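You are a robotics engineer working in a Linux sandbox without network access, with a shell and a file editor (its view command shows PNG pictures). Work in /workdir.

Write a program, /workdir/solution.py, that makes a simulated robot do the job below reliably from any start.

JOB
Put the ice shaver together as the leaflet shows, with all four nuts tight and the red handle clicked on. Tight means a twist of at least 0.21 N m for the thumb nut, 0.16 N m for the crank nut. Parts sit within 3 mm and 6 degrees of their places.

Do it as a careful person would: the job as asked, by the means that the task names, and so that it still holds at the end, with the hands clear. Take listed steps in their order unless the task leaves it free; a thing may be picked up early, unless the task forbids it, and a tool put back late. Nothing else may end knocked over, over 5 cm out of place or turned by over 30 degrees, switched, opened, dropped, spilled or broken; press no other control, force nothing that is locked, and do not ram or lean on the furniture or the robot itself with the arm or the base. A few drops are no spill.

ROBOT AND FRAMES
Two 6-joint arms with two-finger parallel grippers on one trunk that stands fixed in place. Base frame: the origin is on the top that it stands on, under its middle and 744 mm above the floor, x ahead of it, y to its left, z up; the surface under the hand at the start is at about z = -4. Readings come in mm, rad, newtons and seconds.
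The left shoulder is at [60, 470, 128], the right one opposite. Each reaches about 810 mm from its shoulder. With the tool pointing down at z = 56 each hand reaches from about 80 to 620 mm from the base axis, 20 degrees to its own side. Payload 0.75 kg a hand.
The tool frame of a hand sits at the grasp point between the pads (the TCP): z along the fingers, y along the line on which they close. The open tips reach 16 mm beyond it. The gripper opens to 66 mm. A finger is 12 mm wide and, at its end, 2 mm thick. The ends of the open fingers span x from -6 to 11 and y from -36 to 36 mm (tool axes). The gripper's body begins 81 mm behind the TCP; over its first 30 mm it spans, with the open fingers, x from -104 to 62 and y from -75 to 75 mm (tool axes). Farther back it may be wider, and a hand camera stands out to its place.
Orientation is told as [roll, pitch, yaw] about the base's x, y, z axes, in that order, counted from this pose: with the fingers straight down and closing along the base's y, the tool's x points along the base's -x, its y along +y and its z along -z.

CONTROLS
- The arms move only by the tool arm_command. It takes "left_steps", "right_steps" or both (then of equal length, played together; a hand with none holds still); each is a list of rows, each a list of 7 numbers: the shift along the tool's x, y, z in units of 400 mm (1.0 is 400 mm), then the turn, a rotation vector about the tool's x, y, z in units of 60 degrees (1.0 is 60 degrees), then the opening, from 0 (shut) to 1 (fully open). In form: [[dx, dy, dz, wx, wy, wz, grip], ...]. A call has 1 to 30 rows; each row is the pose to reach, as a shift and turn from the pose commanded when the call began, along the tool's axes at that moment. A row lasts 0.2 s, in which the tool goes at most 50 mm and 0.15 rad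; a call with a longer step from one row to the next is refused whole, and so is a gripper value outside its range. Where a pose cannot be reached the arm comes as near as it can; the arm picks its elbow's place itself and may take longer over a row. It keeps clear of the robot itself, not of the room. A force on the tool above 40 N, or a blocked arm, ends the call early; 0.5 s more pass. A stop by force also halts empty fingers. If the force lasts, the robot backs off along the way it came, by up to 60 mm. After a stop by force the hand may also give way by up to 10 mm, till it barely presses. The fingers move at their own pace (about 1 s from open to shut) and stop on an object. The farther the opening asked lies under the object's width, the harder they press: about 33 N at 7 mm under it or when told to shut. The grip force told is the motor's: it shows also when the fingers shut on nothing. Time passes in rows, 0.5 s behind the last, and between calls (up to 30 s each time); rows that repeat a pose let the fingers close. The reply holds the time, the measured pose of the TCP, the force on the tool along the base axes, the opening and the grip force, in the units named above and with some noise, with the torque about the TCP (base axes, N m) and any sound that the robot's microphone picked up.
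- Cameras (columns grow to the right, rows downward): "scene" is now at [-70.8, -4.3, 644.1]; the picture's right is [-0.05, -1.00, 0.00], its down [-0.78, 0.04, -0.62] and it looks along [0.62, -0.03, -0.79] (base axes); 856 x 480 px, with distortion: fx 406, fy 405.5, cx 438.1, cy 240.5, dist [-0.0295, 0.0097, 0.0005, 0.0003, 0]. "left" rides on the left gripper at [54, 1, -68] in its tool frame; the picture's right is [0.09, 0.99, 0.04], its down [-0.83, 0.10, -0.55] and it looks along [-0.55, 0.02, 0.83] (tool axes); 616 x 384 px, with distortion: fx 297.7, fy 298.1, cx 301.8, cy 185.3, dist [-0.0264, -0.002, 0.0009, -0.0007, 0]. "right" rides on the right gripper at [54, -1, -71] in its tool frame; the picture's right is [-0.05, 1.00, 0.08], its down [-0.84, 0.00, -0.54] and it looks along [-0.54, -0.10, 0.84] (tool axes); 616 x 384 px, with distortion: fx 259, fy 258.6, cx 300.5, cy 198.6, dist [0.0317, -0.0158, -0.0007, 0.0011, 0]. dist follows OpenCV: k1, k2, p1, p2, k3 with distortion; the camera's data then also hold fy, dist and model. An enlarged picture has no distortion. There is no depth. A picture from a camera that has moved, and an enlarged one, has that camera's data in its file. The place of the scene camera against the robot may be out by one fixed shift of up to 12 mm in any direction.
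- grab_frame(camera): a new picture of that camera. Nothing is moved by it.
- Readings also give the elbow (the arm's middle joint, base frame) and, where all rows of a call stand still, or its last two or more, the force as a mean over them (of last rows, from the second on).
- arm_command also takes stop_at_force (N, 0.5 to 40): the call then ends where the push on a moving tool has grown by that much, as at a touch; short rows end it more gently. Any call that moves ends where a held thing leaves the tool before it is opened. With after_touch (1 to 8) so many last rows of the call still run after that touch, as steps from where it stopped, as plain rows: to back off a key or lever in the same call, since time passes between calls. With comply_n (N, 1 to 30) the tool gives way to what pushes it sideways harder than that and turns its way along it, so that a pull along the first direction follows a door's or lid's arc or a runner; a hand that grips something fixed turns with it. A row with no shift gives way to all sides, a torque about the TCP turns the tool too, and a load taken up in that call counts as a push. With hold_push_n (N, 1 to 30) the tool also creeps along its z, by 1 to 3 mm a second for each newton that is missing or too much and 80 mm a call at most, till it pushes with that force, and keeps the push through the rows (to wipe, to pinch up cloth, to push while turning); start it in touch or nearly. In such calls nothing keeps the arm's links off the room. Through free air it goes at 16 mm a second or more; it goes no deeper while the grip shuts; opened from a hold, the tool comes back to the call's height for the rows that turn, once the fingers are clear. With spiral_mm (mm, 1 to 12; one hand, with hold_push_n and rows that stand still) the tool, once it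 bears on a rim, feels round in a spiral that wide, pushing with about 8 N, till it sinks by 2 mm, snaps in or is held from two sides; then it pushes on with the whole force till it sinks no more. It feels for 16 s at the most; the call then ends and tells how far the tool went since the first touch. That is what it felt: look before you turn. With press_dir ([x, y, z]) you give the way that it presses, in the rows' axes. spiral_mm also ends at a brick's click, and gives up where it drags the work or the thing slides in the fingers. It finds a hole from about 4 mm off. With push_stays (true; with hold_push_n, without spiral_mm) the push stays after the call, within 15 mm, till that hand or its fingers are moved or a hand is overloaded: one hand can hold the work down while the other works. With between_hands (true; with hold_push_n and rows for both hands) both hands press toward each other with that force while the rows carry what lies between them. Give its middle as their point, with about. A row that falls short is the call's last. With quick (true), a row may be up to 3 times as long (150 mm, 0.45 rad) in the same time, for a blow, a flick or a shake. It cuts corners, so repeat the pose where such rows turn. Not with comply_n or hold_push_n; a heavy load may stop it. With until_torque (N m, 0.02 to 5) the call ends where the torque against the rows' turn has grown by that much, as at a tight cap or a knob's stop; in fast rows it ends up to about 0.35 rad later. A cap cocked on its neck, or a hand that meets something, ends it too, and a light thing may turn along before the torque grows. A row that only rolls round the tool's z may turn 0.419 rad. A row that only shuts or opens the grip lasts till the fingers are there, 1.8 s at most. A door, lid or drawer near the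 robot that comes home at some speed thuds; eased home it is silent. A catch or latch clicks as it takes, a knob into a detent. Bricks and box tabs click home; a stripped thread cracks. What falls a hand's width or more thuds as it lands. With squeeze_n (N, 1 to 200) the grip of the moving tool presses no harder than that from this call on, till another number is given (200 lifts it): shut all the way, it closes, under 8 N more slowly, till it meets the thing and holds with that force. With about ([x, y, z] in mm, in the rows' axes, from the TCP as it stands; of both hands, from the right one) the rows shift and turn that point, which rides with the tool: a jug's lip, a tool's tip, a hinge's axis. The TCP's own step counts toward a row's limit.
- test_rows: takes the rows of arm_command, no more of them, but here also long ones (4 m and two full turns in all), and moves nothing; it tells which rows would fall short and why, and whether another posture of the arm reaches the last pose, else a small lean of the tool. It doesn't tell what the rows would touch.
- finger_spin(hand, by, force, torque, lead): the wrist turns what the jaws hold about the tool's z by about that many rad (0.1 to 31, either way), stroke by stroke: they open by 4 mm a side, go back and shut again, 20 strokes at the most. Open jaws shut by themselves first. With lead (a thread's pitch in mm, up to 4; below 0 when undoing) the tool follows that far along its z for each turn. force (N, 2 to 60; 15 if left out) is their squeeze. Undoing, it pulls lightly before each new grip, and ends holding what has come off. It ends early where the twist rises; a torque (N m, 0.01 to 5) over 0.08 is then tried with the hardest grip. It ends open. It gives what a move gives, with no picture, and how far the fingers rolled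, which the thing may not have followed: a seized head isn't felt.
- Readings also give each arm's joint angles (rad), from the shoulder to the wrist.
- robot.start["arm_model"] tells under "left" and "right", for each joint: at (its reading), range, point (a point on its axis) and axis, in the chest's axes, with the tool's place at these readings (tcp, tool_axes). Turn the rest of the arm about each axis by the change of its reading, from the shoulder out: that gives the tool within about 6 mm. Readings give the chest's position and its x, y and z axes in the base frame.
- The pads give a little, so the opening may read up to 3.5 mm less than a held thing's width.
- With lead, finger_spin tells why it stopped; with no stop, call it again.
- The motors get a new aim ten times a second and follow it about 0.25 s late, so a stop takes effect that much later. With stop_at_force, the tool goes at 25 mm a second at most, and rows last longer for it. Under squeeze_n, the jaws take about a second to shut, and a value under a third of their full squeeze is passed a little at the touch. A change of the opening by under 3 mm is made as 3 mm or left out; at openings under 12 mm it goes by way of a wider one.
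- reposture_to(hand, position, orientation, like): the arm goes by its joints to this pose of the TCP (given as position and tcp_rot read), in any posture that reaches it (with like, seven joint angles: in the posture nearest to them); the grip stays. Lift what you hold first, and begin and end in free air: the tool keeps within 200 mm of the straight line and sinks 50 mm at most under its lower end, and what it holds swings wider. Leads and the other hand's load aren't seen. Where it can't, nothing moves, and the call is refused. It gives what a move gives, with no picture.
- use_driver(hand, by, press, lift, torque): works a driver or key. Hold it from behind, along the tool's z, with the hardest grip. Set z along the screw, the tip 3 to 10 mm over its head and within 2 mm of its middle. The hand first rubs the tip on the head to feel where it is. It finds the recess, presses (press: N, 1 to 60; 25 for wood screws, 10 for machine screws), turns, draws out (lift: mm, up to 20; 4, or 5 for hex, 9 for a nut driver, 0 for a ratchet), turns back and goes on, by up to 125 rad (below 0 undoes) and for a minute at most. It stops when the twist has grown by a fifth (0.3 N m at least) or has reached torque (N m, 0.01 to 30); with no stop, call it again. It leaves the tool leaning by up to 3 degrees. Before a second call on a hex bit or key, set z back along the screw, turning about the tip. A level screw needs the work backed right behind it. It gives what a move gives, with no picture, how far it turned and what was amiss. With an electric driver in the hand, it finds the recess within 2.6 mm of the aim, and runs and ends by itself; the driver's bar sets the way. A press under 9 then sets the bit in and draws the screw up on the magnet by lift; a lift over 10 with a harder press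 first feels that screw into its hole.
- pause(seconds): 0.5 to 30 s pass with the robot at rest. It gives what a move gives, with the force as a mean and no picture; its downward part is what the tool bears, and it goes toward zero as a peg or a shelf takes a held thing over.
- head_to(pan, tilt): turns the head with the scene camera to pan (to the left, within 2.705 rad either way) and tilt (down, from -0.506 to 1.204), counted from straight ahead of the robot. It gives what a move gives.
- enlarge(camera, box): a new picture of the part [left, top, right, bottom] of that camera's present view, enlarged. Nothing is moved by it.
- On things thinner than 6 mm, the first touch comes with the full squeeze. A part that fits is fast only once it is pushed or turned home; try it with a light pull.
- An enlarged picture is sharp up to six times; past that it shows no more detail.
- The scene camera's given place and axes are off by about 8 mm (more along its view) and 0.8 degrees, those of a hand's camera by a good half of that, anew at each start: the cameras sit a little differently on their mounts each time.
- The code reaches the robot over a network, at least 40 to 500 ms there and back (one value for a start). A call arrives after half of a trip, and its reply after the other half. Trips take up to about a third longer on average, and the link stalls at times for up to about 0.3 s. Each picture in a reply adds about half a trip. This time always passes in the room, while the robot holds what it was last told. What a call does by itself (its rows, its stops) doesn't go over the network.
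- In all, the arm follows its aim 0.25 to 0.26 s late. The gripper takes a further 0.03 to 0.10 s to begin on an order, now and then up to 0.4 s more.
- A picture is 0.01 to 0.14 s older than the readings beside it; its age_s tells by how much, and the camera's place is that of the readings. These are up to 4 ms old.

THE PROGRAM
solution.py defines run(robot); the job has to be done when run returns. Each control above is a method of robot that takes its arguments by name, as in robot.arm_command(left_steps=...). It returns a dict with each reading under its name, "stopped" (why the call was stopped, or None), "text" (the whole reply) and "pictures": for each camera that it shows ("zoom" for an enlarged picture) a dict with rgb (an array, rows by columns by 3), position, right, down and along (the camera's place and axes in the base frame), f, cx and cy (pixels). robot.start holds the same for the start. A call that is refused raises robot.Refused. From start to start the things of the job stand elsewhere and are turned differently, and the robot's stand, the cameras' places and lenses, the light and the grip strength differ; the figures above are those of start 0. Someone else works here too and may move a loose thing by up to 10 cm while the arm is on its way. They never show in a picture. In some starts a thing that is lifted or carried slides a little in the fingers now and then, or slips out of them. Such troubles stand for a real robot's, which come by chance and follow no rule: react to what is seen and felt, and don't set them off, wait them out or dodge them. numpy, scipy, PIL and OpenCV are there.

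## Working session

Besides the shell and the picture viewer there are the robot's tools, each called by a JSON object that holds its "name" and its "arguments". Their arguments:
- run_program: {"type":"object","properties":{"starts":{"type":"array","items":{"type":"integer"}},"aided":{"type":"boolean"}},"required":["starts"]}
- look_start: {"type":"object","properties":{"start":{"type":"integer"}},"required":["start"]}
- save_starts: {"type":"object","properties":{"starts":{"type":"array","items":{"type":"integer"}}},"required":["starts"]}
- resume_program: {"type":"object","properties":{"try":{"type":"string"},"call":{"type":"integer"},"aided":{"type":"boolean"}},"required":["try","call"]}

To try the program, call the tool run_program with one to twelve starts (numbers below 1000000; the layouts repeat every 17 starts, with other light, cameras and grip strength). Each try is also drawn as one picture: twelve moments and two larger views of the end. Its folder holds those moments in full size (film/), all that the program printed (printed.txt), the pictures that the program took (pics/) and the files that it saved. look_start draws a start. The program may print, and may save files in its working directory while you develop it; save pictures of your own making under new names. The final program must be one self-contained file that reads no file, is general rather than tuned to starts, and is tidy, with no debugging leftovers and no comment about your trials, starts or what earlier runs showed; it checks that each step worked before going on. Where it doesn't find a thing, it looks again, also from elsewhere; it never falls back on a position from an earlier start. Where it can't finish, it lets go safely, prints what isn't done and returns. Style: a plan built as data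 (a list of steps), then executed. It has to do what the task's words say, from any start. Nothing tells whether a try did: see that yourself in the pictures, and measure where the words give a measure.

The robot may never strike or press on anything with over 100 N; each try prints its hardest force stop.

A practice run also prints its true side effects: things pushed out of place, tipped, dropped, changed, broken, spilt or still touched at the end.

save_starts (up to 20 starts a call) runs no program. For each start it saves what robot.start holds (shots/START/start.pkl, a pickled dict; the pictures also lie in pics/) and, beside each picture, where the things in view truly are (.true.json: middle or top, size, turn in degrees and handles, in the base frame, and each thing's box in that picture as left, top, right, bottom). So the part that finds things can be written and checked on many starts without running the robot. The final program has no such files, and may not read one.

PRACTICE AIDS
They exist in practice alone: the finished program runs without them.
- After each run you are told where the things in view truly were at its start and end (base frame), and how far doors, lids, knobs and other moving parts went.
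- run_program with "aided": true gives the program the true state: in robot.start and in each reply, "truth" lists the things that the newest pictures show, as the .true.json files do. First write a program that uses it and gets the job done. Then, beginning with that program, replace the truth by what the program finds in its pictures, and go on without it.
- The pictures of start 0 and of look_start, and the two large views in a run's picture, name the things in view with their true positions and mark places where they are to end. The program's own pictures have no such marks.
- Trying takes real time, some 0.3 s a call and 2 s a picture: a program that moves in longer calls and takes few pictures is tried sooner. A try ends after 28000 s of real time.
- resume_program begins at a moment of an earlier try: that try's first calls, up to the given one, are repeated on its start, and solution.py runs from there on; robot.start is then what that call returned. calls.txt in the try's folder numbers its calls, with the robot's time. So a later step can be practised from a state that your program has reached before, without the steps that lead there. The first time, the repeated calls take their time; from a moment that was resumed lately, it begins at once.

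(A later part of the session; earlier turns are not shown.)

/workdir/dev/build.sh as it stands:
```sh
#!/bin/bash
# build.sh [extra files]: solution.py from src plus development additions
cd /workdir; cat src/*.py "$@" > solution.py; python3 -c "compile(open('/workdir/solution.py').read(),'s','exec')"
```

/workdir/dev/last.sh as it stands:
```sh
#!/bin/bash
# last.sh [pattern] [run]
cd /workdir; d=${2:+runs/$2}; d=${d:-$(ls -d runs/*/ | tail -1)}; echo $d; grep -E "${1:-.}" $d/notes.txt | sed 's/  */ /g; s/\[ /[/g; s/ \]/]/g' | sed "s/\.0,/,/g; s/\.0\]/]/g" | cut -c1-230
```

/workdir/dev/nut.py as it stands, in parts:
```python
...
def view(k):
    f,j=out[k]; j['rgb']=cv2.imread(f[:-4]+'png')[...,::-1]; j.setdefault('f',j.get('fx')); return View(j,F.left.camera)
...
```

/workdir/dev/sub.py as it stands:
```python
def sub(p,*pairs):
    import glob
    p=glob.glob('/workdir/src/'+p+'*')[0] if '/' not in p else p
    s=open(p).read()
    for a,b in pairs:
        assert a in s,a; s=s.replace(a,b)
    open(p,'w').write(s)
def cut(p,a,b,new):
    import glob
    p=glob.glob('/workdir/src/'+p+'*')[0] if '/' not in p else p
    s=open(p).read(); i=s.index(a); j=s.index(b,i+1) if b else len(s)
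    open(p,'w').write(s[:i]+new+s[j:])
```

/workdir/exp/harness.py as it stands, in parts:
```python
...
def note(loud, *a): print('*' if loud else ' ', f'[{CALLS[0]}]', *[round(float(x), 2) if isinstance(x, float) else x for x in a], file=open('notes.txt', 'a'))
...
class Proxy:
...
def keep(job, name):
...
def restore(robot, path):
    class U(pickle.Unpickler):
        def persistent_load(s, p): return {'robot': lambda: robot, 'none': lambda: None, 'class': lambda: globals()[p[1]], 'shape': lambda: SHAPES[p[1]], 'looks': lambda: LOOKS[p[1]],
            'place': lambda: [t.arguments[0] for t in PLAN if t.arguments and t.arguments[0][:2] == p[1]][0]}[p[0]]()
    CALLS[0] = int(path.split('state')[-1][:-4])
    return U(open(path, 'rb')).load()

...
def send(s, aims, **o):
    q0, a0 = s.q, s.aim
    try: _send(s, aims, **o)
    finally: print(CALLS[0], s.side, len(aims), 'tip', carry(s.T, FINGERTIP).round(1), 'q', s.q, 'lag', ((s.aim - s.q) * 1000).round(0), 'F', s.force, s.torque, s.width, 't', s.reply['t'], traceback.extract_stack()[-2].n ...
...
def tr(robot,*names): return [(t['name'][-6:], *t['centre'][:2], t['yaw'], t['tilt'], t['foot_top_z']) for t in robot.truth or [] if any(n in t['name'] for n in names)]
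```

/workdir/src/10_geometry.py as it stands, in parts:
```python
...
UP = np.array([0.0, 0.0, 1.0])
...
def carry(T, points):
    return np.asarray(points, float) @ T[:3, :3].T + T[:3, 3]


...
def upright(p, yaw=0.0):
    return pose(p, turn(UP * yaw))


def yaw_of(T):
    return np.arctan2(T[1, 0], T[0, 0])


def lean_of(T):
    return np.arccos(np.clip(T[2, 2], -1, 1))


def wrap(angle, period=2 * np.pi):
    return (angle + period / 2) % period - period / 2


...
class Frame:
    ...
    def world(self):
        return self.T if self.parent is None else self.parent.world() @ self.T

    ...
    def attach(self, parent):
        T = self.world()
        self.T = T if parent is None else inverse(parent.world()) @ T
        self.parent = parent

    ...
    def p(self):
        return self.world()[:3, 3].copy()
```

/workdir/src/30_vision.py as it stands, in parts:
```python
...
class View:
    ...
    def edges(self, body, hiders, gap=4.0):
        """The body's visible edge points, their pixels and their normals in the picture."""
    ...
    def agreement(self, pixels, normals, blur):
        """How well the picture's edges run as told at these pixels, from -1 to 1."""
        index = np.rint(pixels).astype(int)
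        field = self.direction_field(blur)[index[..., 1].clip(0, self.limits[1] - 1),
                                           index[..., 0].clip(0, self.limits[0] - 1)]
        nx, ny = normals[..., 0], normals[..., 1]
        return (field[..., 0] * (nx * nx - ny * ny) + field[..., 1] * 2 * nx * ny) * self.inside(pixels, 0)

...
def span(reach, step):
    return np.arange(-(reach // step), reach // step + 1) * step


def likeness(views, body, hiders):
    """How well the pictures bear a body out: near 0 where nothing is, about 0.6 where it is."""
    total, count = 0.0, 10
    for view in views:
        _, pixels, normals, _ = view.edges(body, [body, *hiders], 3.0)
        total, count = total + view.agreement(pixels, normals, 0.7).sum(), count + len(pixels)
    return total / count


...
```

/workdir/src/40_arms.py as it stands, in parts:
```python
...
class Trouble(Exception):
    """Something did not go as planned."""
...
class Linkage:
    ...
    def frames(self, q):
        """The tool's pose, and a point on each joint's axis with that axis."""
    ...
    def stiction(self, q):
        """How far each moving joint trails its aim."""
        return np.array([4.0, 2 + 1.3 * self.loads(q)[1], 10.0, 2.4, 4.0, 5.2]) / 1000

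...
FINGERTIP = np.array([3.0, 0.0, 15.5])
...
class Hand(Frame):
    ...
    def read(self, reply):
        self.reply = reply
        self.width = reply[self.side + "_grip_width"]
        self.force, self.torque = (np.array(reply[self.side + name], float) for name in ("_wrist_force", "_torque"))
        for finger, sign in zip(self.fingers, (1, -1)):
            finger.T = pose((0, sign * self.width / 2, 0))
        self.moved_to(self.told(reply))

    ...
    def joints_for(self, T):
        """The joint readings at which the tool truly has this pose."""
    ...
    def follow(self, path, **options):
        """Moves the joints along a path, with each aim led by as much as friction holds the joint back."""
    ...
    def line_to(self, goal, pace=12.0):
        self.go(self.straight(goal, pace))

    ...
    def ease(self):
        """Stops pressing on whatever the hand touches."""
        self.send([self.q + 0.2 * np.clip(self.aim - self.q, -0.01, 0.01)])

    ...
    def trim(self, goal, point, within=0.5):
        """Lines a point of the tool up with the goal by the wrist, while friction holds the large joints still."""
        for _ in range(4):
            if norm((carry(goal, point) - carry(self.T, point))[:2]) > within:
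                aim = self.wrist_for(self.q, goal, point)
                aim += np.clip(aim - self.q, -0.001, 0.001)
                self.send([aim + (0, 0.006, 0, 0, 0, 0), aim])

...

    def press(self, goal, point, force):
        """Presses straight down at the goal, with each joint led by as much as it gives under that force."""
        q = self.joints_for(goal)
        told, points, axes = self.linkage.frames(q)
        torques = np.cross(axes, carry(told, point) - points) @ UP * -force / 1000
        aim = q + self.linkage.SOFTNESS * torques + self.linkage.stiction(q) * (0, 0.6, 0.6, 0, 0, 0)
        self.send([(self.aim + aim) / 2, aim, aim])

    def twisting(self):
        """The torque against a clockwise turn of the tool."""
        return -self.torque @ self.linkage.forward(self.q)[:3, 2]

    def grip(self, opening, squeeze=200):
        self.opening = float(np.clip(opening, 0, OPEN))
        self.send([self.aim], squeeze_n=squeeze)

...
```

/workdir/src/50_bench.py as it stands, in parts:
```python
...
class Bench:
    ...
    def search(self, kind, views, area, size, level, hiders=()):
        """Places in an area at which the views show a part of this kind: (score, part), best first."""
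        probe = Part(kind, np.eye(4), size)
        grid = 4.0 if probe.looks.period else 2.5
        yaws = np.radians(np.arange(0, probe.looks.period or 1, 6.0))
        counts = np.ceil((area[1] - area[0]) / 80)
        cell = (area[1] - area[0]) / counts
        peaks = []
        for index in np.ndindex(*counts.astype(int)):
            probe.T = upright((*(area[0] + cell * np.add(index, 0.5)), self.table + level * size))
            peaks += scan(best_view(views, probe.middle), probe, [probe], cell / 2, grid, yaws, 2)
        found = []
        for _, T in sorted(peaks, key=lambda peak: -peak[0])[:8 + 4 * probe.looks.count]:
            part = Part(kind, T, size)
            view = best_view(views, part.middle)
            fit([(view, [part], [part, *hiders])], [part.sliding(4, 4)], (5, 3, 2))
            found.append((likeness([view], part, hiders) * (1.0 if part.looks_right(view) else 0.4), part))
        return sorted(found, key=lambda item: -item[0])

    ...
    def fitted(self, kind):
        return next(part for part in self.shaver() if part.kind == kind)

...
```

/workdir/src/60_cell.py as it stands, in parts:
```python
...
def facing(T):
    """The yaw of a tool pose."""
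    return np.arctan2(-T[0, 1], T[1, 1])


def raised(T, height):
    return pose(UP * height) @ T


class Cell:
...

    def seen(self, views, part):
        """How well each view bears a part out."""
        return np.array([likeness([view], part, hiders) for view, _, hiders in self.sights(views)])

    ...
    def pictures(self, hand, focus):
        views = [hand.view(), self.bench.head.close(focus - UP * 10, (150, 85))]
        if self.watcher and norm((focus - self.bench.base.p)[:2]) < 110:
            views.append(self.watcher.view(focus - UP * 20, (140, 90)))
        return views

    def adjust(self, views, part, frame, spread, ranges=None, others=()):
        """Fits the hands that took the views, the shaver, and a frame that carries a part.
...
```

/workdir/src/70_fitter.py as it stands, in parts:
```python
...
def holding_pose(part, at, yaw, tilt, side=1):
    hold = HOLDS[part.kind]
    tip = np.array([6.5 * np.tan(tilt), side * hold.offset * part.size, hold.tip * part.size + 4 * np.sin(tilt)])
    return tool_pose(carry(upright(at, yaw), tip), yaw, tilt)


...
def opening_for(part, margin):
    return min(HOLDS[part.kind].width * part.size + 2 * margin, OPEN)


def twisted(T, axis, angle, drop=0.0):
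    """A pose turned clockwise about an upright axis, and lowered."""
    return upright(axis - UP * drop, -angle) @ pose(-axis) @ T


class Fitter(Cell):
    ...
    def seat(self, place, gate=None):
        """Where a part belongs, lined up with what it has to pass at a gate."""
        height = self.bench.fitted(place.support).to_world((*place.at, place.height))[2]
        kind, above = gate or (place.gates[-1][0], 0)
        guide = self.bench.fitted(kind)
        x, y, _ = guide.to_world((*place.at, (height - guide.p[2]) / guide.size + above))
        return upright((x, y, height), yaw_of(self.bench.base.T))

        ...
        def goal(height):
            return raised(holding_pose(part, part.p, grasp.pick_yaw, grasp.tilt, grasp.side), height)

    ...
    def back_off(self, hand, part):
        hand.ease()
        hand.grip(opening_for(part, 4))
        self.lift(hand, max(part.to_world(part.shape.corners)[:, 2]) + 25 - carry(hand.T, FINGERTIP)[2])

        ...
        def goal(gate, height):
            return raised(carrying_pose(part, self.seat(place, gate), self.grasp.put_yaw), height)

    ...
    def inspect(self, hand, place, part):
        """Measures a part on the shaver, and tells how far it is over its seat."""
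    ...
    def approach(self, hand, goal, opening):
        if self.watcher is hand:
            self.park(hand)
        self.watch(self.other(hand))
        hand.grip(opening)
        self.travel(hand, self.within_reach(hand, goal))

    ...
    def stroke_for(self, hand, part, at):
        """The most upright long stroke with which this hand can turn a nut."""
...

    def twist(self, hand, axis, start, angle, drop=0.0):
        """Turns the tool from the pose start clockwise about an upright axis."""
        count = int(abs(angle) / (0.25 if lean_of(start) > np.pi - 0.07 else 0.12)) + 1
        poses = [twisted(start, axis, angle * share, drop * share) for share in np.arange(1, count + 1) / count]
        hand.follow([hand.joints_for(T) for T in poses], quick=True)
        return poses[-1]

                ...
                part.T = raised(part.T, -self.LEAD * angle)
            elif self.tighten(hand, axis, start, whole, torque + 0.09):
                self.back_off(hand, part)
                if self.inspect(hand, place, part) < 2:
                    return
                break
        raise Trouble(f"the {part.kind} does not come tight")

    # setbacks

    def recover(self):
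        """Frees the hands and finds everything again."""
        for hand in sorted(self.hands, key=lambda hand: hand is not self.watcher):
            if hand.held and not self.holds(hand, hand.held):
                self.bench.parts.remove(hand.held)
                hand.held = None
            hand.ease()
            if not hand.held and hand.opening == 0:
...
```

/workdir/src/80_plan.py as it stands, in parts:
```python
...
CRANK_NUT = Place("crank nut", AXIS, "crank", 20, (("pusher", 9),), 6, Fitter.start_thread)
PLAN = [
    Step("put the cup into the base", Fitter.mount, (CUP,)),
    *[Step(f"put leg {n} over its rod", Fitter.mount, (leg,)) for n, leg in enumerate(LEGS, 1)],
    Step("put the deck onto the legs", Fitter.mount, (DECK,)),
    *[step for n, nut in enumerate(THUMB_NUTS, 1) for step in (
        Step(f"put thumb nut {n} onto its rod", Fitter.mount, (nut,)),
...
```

View /workdir/runs/037_start16/film.png

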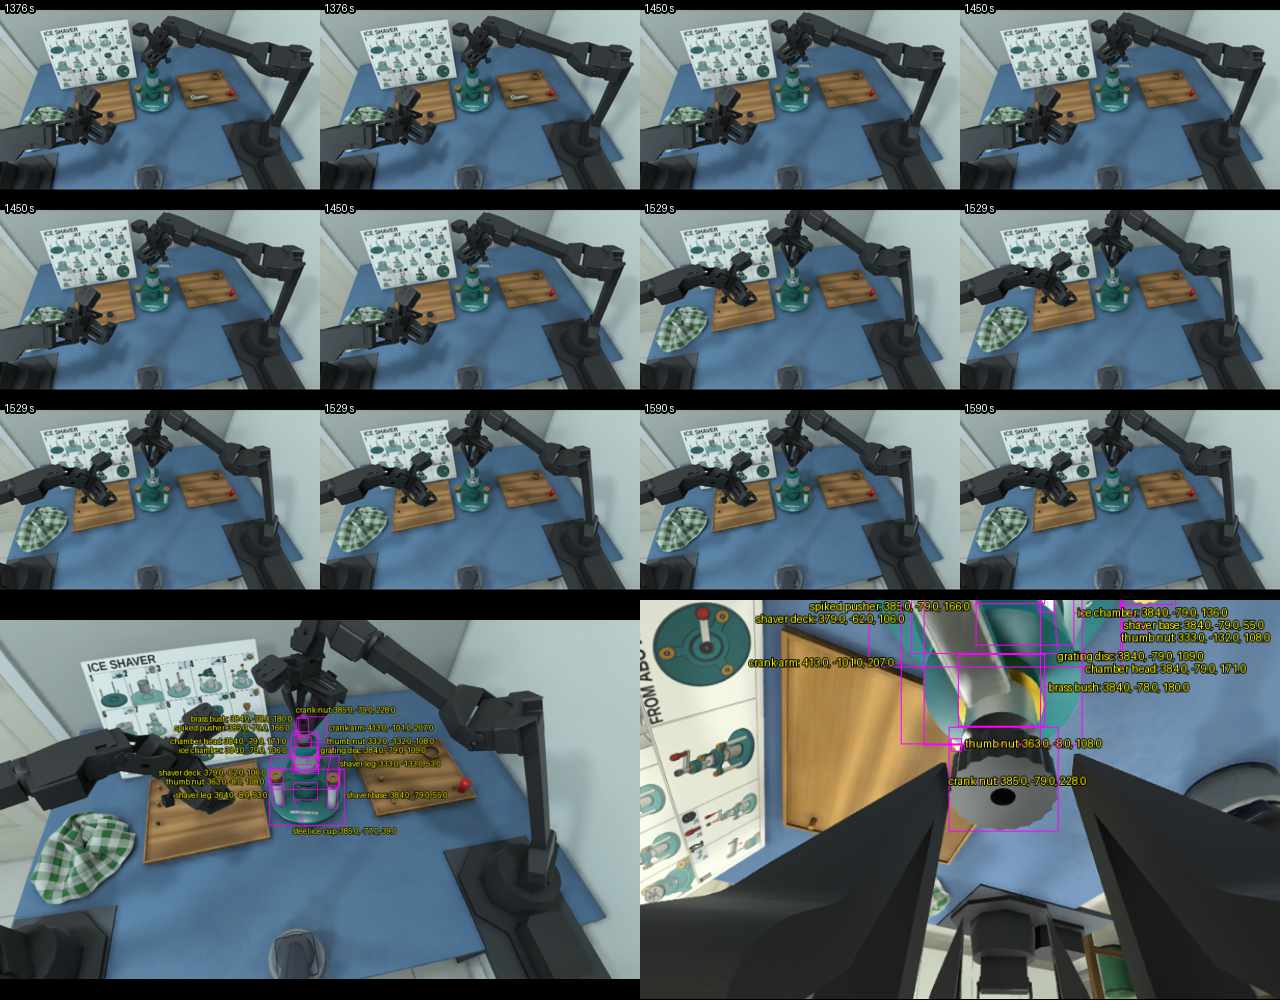

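```bash
cd /workdir && ls runs/036_start16/pics | grep png | tr '\n' ' '; dev/last.sh 'crank' 036_start16 | head -30
```

```text
1183_zoom.png 1188_right.png 1189_zoom.png 1190_zoom.png 1195_right.png 1196_zoom.png 1197_zoom.png 1205_right.png 1207_right.png 1209_right.png 1211_right.png 1213_right.png 1215_right.png 1217_right.png 1219_right.png 1221_right.png 1223_right.png 1225_right.png 1227_right.png 1229_right.png 1231_right.png 1233_right.png 1236_right.png 1237_zoom.png 1238_zoom.png 1243_right.png 1244_zoom.png 1246_right.png 1247_zoom.png 1251_right.png 1252_zoom.png 1255_right.png 1256_zoom.png 1257_zoom.png 1263_right.png 1264_zoom.png 1265_zoom.png 1269_right.png 1270_zoom.png 1271_zoom.png 1274_right.png 1275_zoom.png 1276_zoom.png 1280_right.png 1281_zoom.png 1282_zoom.png 1286_right.png 1287_zoom.png 1288_zoom.png 1295_right.png 1296_zoom.png 1298_right.png 1299_zoom.png 1304_right.png 1305_zoom.png 1311_left.png 1312_right.png 1313_zoom.png 1314_zoom.png 1321_right.png 1322_zoom.png 1323_zoom.png 1326_right.png 1327_zoom.png 1328_zoom.png 1339_right.png 1340_zoom.png 1341_zoom.png 1346_right.png 1347_zoom.png 1348_zoom.png 1353_right.png 1354_zoom.png 1355_zoom.png 1367_right.png 1368_zoom.png 1369_zoom.png 1380_right.png 1381_zoom.png 1382_zoom.png runs/036_start16
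 [1162] choose right crank 3.26 [20. 44.37 30.]
 [1168] search crank [0.74 0.7 0.28 0.05] [0.32 -0.94 -0.01 0. 0. 0.12]
 [1168] seen crank [0.62 0.56]
 [1171] seen crank [0.59 0.54]
 [1172] at grasp crank -0.08 [0.08 0.33 0.07 -0.25 -0.27 -0.35]
* [1176] search crank [0.4 0.71 0.7 0.31] [3.15 -0.24 -0.92 3.6 0.58 7.8]
 [1176] held crank [0.63 0.61]
 [1181] search crank [0.86 0.81 0.21 0.06] [-0.39 0.39 0.37 -0.99 0.36 -0.49]
 [1181] held crank [0.61 0.57 0.48]
 [1189] search crank [0.83 0.78 0.36 0.03] [0.2 -0.01 -0.11 -0.03 -0.18 0.09]
 [1189] held crank [0.6 0.55 0.48]
 [1195] search crank [0.88 0.84 0.38 0.05] [-0.12 0.02 0.18 -0.01 -0.32 -0.03]
 [1195] held crank [0.61 0.55 0.48]
 [1200] search crank [0.79 0.75 0.32 0.04] [-0.36 -0.05 0.63 -0.05 -0.63 -0.03]
 [1200] held crank [0.61 0.57 0.44]
 [1205] search crank [0.96 0.91 0.08 0.08] [-0.39 0.18 0.23 -0.82 -1.72 -0.84]
 [1205] held crank [0.62 0.59 0.43]
* [1205] down crank [0.28 0.25 1.25] 1.5
* [1211] search crank [1.02 0.96 0.96] [0.21 0.04 -1.16 1.15 4.42 0.8]
* [1211] fit crank[0.2 -0. -1.2 0.7 4.7 1.4]
 [1211] inspect crank [0.63 0.65 0.45] [0.19 0. 0.02] 3.25
 [1211] === STATE put the crank onto the shaft t 1456.1 cpu 13
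 [1211] choose right crank nut 4.83 [30. 75. 60.]
 [1219] search crank nut [0.57 0.54 0.53 0.2] [0.78 0.43 -0.59 0. -0. 0.]
 [1219] seen crank nut [0.63 0.42]
 [1222] seen crank nut [0.59 0.]
 [1223] at grasp crank nut -0.52 [1.18 -1.71 -0.09 0.31 0.06 -0.21]
 [1228] search crank nut [0.18 0.17 0.15 0.15] [-0.12 -0.01 0.32 0.06 -0. -0.]
* [1228] held crank nut [0.41 0.]
```

```bash
cd /workdir && python3 -c "
import cv2,numpy as np
d='runs/036_start16/pics/'
L=['1246_right','1255_right','1264_zoom','1265_zoom','1236_right','1238_zoom']
ims=[cv2.imread(d+n+'.png') for n in L]
ims=[cv2.resize(i,(800,500),interpolation=cv2.INTER_CUBIC) for i in ims]
cv2.imwrite('dev/a.jpg',np.vstack([np.hstack(ims[i:i+2]) for i in (0,2,4)]))"
```

```text
(no output)
```

View /workdir/dev/a.jpg

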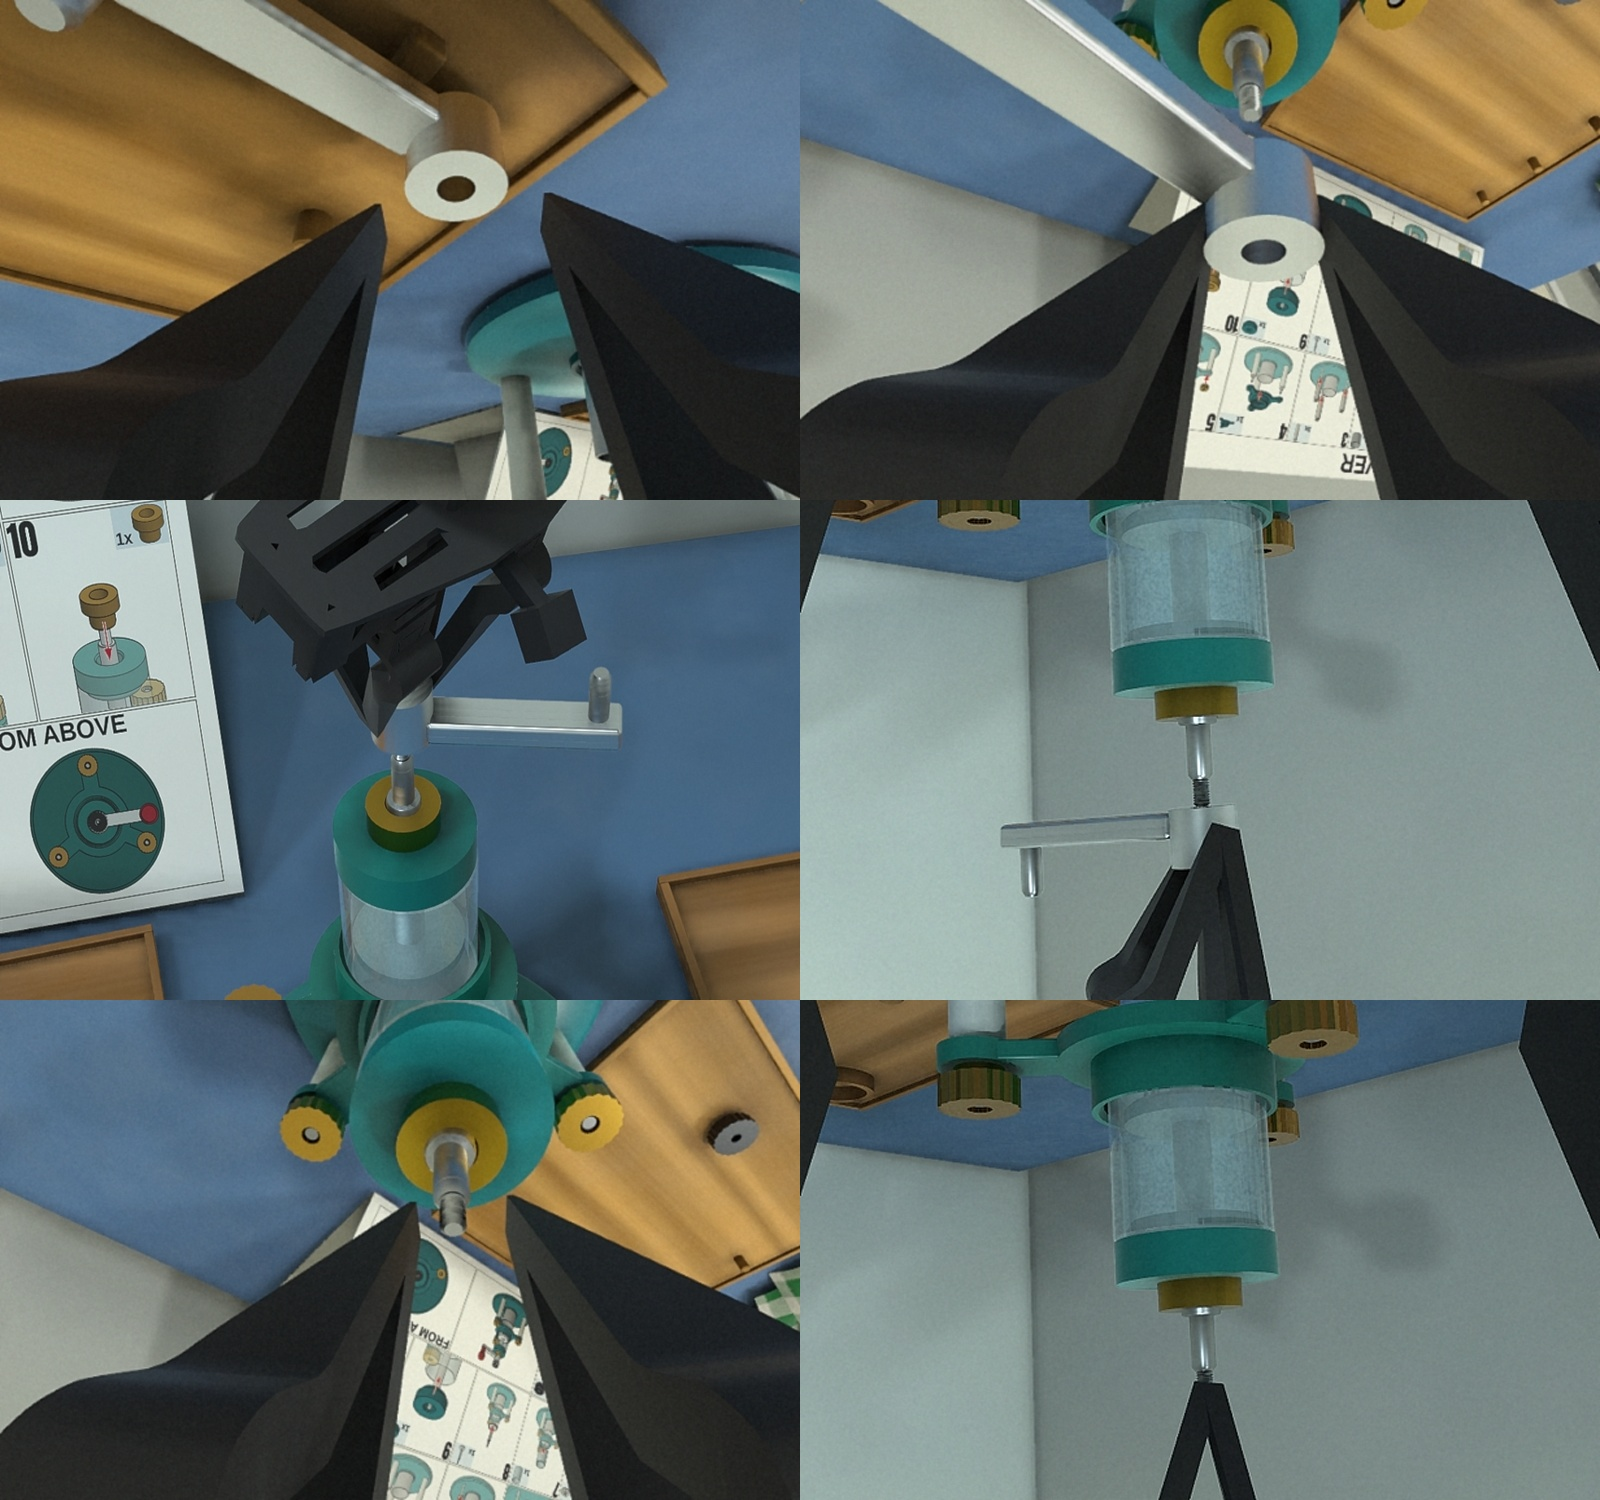

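```bash
cd /workdir && python3 -c "
import pickle
s=pickle.load(open('shots/16/start.pkl','rb'))
print(s['arm_model']['left']['range'])"
cat > exp/r.py <<'E'
def run(robot):
    robot = Proxy(robot); F = restore(robot,'/workdir/runs/037_start16/state1267.pkl'); B=F.bench
    try:
        place=CRANK_NUT; hand, part = F.right, F.mounted[place]
        crank=B.fitted('crank'); crank.attach(None); crank.T=upright(crank.p,np.radians(174)); crank.attach(B.base)
        B.parts.remove(crank); F.seat=lambda p,g=None,s=upright((*B.base.p[:2],crank.p[2]+20*crank.size)): s
        stroke = F.stroke_for(hand, part, F.seat(place)[:3, 3]); whole = stroke.first - stroke.last
        def grip_at(yaw): return holding_pose(part, np.r_[F.seat(place)[:2, 3], part.p[2]], yaw, stroke.tilt)
        F.approach(hand, raised(grip_at(stroke.first - whole / 2), 32), opening_for(part, 4))
        F.inspect(hand, place, part)
        hand.line_to(grip_at(stroke.first - whole / 2), 7)
        for force in (3,6,10,15):
            hand.grip(opening_for(part, 4))
            angle = wrap(stroke.first - facing(hand.T) - 2.8) + 2.8
            F.twist(hand, F.seat(place)[:3, 3], grip_at(stroke.first - angle), -angle)
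            F.inspect(hand, place, part); note(True,tr(robot,'pusher','crank','disc'))
            axis, start = F.seat(place)[:3, 3], grip_at(stroke.first)
            hand.trim(start, FINGERTIP, 1.2)
            hand.grip(0)
            aims=[]
            for a in np.linspace(0,whole,24):
                q=hand.joints_for(twisted(start,axis,a)); told, points, axes = hand.linkage.frames(q)
                aims.append(q+hand.linkage.SOFTNESS*(np.cross(axes, carry(told, FINGERTIP) - points) @ UP * -force / 1000))
            hand.follow(aims[:12],quick=True); note(True,force,hand.force,hand.twisting())
            hand.follow(aims[12:],quick=True); note(True,force,hand.force,hand.twisting())
            hand.view(); note(True,tr(robot,'pusher','crank','disc'))
            hand.ease()
    except Exception as e: note(True, traceback.format_exc()[-400:])
E
dev/build.sh exp/harness.py exp/r.py
```

```text
[[-3.05433, 3.05433], [-1.81514, 1.22173], [0.0, 0.0], [0.03491, 3.10669], [-3.05433, 3.05433], [-1.8326, 2.19911], [-3.05433, 3.05433]]
```

{"name": "resume_program", "arguments": {"try": "037_start16", "call": 1267, "aided": true}}

```text
start 16: the program ran to its end; ended at 1586 s after 54 calls; force stops 0; side effects: shaver top is still touched; picture: runs/038_start16/film.png
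truly, at the start (base frame, mm): shaver base middle [384.0, -79.0, 55.0], turned -104.0 degrees; steel ice cup middle [309.0, 69.0, 31.0], turned -121.0 degrees; shaver leg middle [470.0, 309.0, 45.0], turned -155.0 degrees; shaver leg middle [424.0, 298.0, 45.0], turned -117.0 degrees; shaver leg middle [368.0, 272.0, 45.0], turned -110.0 degrees; shaver deck middle [436.0, 174.0, 18.0], turned 93.0 degrees; grating disc middle [457.0, -280.0, 13.0], turned -127.0 degrees; ice chamber middle [461.0, -383.0, 36.0], turned -100.0 degrees; spiked pusher middle [461.0, -450.0, 64.0], turned 128.0 degrees; chamber head middle [385.0, -363.0, 16.0], turned -113.0 degrees; brass bush middle [392.0, -276.0, 16.0], turned -91.0 degrees; crank arm middle [327.0, -303.0, 26.0], turned -89.0 degrees; thumb nut middle [281.0, 274.0, 12.0], turned -50.0 degrees; thumb nut middle [284.0, 215.0, 12.0], turned 155.0 degrees; thumb nut middle [333.0, -381.0, 12.0], turned 33.0 degrees; crank nut middle [308.0, 140.0, 12.0], turned 139.0 degrees
truly, at the end (base frame, mm): shaver base middle [384.0, -79.0, 55.0], turned -104.0 degrees; steel ice cup middle [385.0, -77.0, 39.0], turned -138.0 degrees; shaver leg middle [333.0, -133.0, 53.0], turned 100.0 degrees; shaver leg middle [364.0, -8.0, 53.0], turned 124.0 degrees; shaver leg middle [456.0, -97.0, 53.0], turned 129.0 degrees; shaver deck middle [379.0, -62.0, 106.0], turned 16.0 degrees; grating disc middle [384.0, -79.0, 109.0], turned -127.0 degrees; ice chamber middle [383.0, -80.0, 136.0], turned 2.0 degrees; spiked pusher middle [383.0, -80.0, 166.0], turned 171.0 degrees; chamber head middle [383.0, -81.0, 171.0], turned -87.0 degrees; brass bush middle [383.0, -80.0, 180.0], turned -80.0 degrees; crank arm middle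 [365.0, -110.0, 208.0], turned -121.0 degrees; thumb nut middle [363.0, -8.0, 108.0], turned 45.0 degrees; thumb nut middle [456.0, -96.0, 108.0], turned -73.0 degrees; thumb nut middle [333.0, -132.0, 108.0], turned 27.0 degrees; crank nut middle [383.0, -79.0, 227.0], turned -175.0 degrees
```

```bash
cd /workdir && dev/last.sh '^\*|^[^ ]|File|STATE|inspect'
```

```text
runs/038_start16/
 [1274] inspect crank nut [0.53 0.57 0.59] [-0.03 0.64 5.84] 0.13
 [1280] inspect crank nut [0.53 0.5 0.59] [-0.05 0.72 5.86] 0.14
* [1280] [('g disc', 384, -79, -127, 0, [101, 117]), ('pusher', 385, -79, 105, 0, [109, 223]), ('nk arm', 349, -75, 174, 2, [191, 223]), ('nk nut', 384, -79, 40, 0, [220, 235])]
* [1283] 3 [4.4 4.6 3.3] 0.11
* [1284] 3 [-7.5 -13.7 -1.2] 0.11
* [1285] [('g disc', 384, -79, -127, 0, [101, 117]), ('pusher', 383, -80, -36, 0, [110, 223]), ('nk arm', 413, -61, 32, 2, [191, 222]), ('nk nut', 383, -80, -104, 0, [220, 235])]
 [1292] inspect crank nut [0.52 0.54 0.58] [0.11 -0. 5.82] 0.13
* [1292] [('g disc', 384, -79, -127, 0, [101, 117]), ('pusher', 383, -80, -36, 1, [109, 224]), ('nk arm', 414, -60, 32, 3, [191, 223]), ('nk nut', 384, -79, -104, 1, [220, 235])]
* [1295] 6 [7.4 7.3 5.3] 0.14
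* [1296] 6 [-7.7 -12.4 -0.3] 0.14
* [1297] [('g disc', 384, -79, -127, 0, [101, 117]), ('pusher', 385, -80, -157, 1, [109, 223]), ('nk arm', 385, -115, -88, 2, [191, 223]), ('nk nut', 384, -80, 113, 1, [220, 235])]
 [1304] inspect crank nut [0.57 0.49 0.58] [0.08 -0.57 5.68] 0.13
* [1304] [('g disc', 384, -79, -127, 0, [101, 117]), ('pusher', 385, -80, -157, 1, [109, 223]), ('nk arm', 385, -115, -88, 2, [191, 223]), ('nk nut', 384, -80, 114, 1, [220, 235])]
* [1306] 10 [6.7 8.1 7.2] 0.13
* [1307] 10 [-6.2 -12.7 -0.3] 0.14
* [1308] [('g disc', 384, -79, -127, 0, [101, 117]), ('pusher', 383, -81, 177, 1, [109, 224]), ('nk arm', 368, -112, -115, 2, [192, 223]), ('nk nut', 382, -80, -31, 1, [219, 235])]
 [1315] inspect crank nut [0.54 0.52 0.59] [-1.39 -0.6 5.34] 0.13
* [1315] [('g disc', 384, -79, -127, 0, [101, 117]), ('pusher', 383, -81, 177, 1, [109, 224]), ('nk arm', 368, -112, -115, 2, [192, 223]), ('nk nut', 383, -80, -31, 1, [219, 235])]
* [1318] 15 [7.6 9.8 11.1] 0.07
* [1319] 15 [-6.7 -11. 1.6] 0.12
* [1320] [('g disc', 384, -79, -127, 0, [101, 117]), ('pusher', 383, -80, 171, 1, [109, 223]), ('nk arm', 365, -110, -121, 1, [193, 222]), ('nk nut', 383, -79, -175, 1, [219, 235])]
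```

```bash
cd /workdir && python3 - <<'E'
exec(open('dev/sub.py').read())
cut('40','    def press(self, goal','    def twisting','''    def bearing(self, q, point, force):
        """The joints q, each led by as much as it gives when a point of the tool presses down with that force."""
        told, points, axes = self.linkage.frames(q)
        return q - self.linkage.SOFTNESS * (np.cross(axes, carry(told, point) - points) @ UP) * force / 1000

    def press(self, goal, point, force):
        """Presses straight down at the goal."""
        q = self.joints_for(goal)
        aim = self.bearing(q, point, force) + self.linkage.stiction(q) * (0, 0.6, 0.6, 0, 0, 0)
        self.send([(self.aim + aim) / 2, aim, aim])

''')
sub('30',('def likeness(views, body, hiders):','def likeness(view, body, hiders, blur=0.7):'),
('''    """How well the pictures bear a body out: near 0 where nothing is, about 0.6 where it is."""
    total, count = 0.0, 10
    for view in views:
        _, pixels, normals, _ = view.edges(body, [body, *hiders], 3.0)
        total, count = total + view.agreement(pixels, normals, 0.7).sum(), count + len(pixels)
    return total / count
''','''    """How well a picture bears a body out: near 0 where nothing is, about 0.6 where it is."""
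    _, pixels, normals, _ = view.edges(body, [body, *hiders], 3.0)
    return view.agreement(pixels, normals, blur).sum() / (len(pixels) + 10)
'''))
sub('50',('likeness([view], ','likeness(view, '))
sub('60',('def seen(self, views, part):','def seen(self, views, part, blur=0.7):'),('likeness([view], part, hiders)','likeness(view, part, hiders, blur)'))
sub('70',('def twist(self, hand, axis, start, angle, drop=0.0):','def twist(self, hand, axis, start, angle, drop=0.0, push=0.0):'),
('hand.follow([hand.joints_for(T) for T in poses], quick=True)','hand.follow([hand.bearing(hand.joints_for(T), FINGERTIP, push) for T in [start] * 2 * (push > 0) + poses], quick=True)'),
('    # setbacks\n','''    # the crank

    def find_crank(self, hand):
        """Finds which way the crank points, since it turns freely with the shaft."""
        crank = self.bench.fitted("crank")
        views, start, tries = self.pictures(hand, crank.p), crank.T, []
        for angle in span(np.pi, 0.035):
            crank.T = twisted(start, start[:3, 3], angle)
            tries.append((self.seen(views, crank, 3.0).sum(), crank.T))
        crank.T = max(tries, key=lambda item: item[0])[1]
        seen = self.adjust(views, crank, crank, [1, 1, 0.5, 0.02, 0.02, 0.03], [0, 0, 0, 0, span(0.06, 0.02), span(0.06, 0.02)])
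        note(True, "crank", seen, yaw_of(crank.world()) * 57.3, lean_of(crank.world()) * 57.3, tr(hand.robot, "pusher", "crank"))
        if seen.max() < self.SEEN:
            raise Trouble("the crank is not seen")
        return crank

    # setbacks
'''))
E
cat > exp/r.py <<'E'
def run(robot):
    robot = Proxy(robot); F = restore(robot,'/workdir/runs/037_start16/state1267.pkl'); B=F.bench
    try:
        place=CRANK_NUT; hand, part = F.right, F.mounted[place]
        F.find_crank(hand)
        stroke = F.stroke_for(hand, part, F.seat(place)[:3, 3]); whole = stroke.first - stroke.last
        def grip_at(yaw): return holding_pose(part, np.r_[F.seat(place)[:2, 3], part.p[2]], yaw, stroke.tilt)
        F.approach(hand, raised(grip_at(stroke.first - whole / 2), 32), opening_for(part, 4))
        F.inspect(hand, place, part)
        hand.line_to(grip_at(stroke.first - whole / 2), 7)
        for k in range(16):
            hand.grip(opening_for(part, 4))
            angle = wrap(stroke.first - facing(hand.T) - 2.8) + 2.8
            F.twist(hand, F.seat(place)[:3, 3], grip_at(stroke.first - angle), -angle)
            F.find_crank(hand)
            h=F.inspect(hand, place, part)
            if h<0.7: break
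            axis, start = F.seat(place)[:3, 3], grip_at(stroke.first)
            hand.trim(start, FINGERTIP, 1.2)
            hand.grip(0)
            F.twist(hand,axis,start,whole,0.5,16); note(True,hand.force,hand.twisting())
            hand.ease()
        F.back_off(hand,part); keep(F,'down')
        for step in PLAN[-2:]:
            step.action(F, *step.arguments); keep(F, step.name)
    except Exception as e: note(True, traceback.format_exc()[-400:])
E
dev/build.sh exp/harness.py exp/r.py
```

```text
(no output)
```

{"name": "resume_program", "arguments": {"try": "037_start16", "call": 1267, "aided": true}}

```text
start 16: the program ran to its end; ended at 1870 s after 312 calls; force stops 0; side effects: shaver knob is still touched; picture: runs/039_start16/film.png
truly, at the start (base frame, mm): shaver base middle [384.0, -79.0, 55.0], turned -104.0 degrees; steel ice cup middle [309.0, 69.0, 31.0], turned -121.0 degrees; shaver leg middle [470.0, 309.0, 45.0], turned -155.0 degrees; shaver leg middle [424.0, 298.0, 45.0], turned -117.0 degrees; shaver leg middle [368.0, 272.0, 45.0], turned -110.0 degrees; shaver deck middle [436.0, 174.0, 18.0], turned 93.0 degrees; grating disc middle [457.0, -280.0, 13.0], turned -127.0 degrees; ice chamber middle [461.0, -383.0, 36.0], turned -100.0 degrees; spiked pusher middle [461.0, -450.0, 64.0], turned 128.0 degrees; chamber head middle [385.0, -363.0, 16.0], turned -113.0 degrees; brass bush middle [392.0, -276.0, 16.0], turned -91.0 degrees; crank arm middle [327.0, -303.0, 26.0], turned -89.0 degrees; thumb nut middle [281.0, 274.0, 12.0], turned -50.0 degrees; thumb nut middle [284.0, 215.0, 12.0], turned 155.0 degrees; thumb nut middle [333.0, -381.0, 12.0], turned 33.0 degrees; crank nut middle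 [308.0, 140.0, 12.0], turned 139.0 degrees
truly, at the end (base frame, mm): shaver base middle [384.0, -79.0, 55.0], turned -104.0 degrees; steel ice cup middle [385.0, -77.0, 39.0], turned -138.0 degrees; shaver leg middle [333.0, -133.0, 53.0], turned 100.0 degrees; shaver leg middle [364.0, -8.0, 53.0], turned 124.0 degrees; shaver leg middle [456.0, -97.0, 53.0], turned 129.0 degrees; shaver deck middle [379.0, -62.0, 106.0], turned 16.0 degrees; grating disc middle [384.0, -79.0, 109.0], turned -127.0 degrees; ice chamber middle [386.0, -77.0, 139.0], turned 2.0 degrees; spiked pusher middle [388.0, -72.0, 167.0], turned -19.0 degrees; chamber head middle [388.0, -72.0, 174.0], turned -86.0 degrees; brass bush middle [390.0, -71.0, 183.0], turned -79.0 degrees; crank arm middle [418.0, -42.0, 203.0], turned 44.0 degrees; thumb nut middle [363.0, -8.0, 108.0], turned 45.0 degrees; thumb nut middle [456.0, -96.0, 108.0], turned -73.0 degrees; thumb nut middle [333.0, -132.0, 108.0], turned 27.0 degrees; crank nut middle [394.0, -65.0, 222.0], turned -162.0 degrees
```

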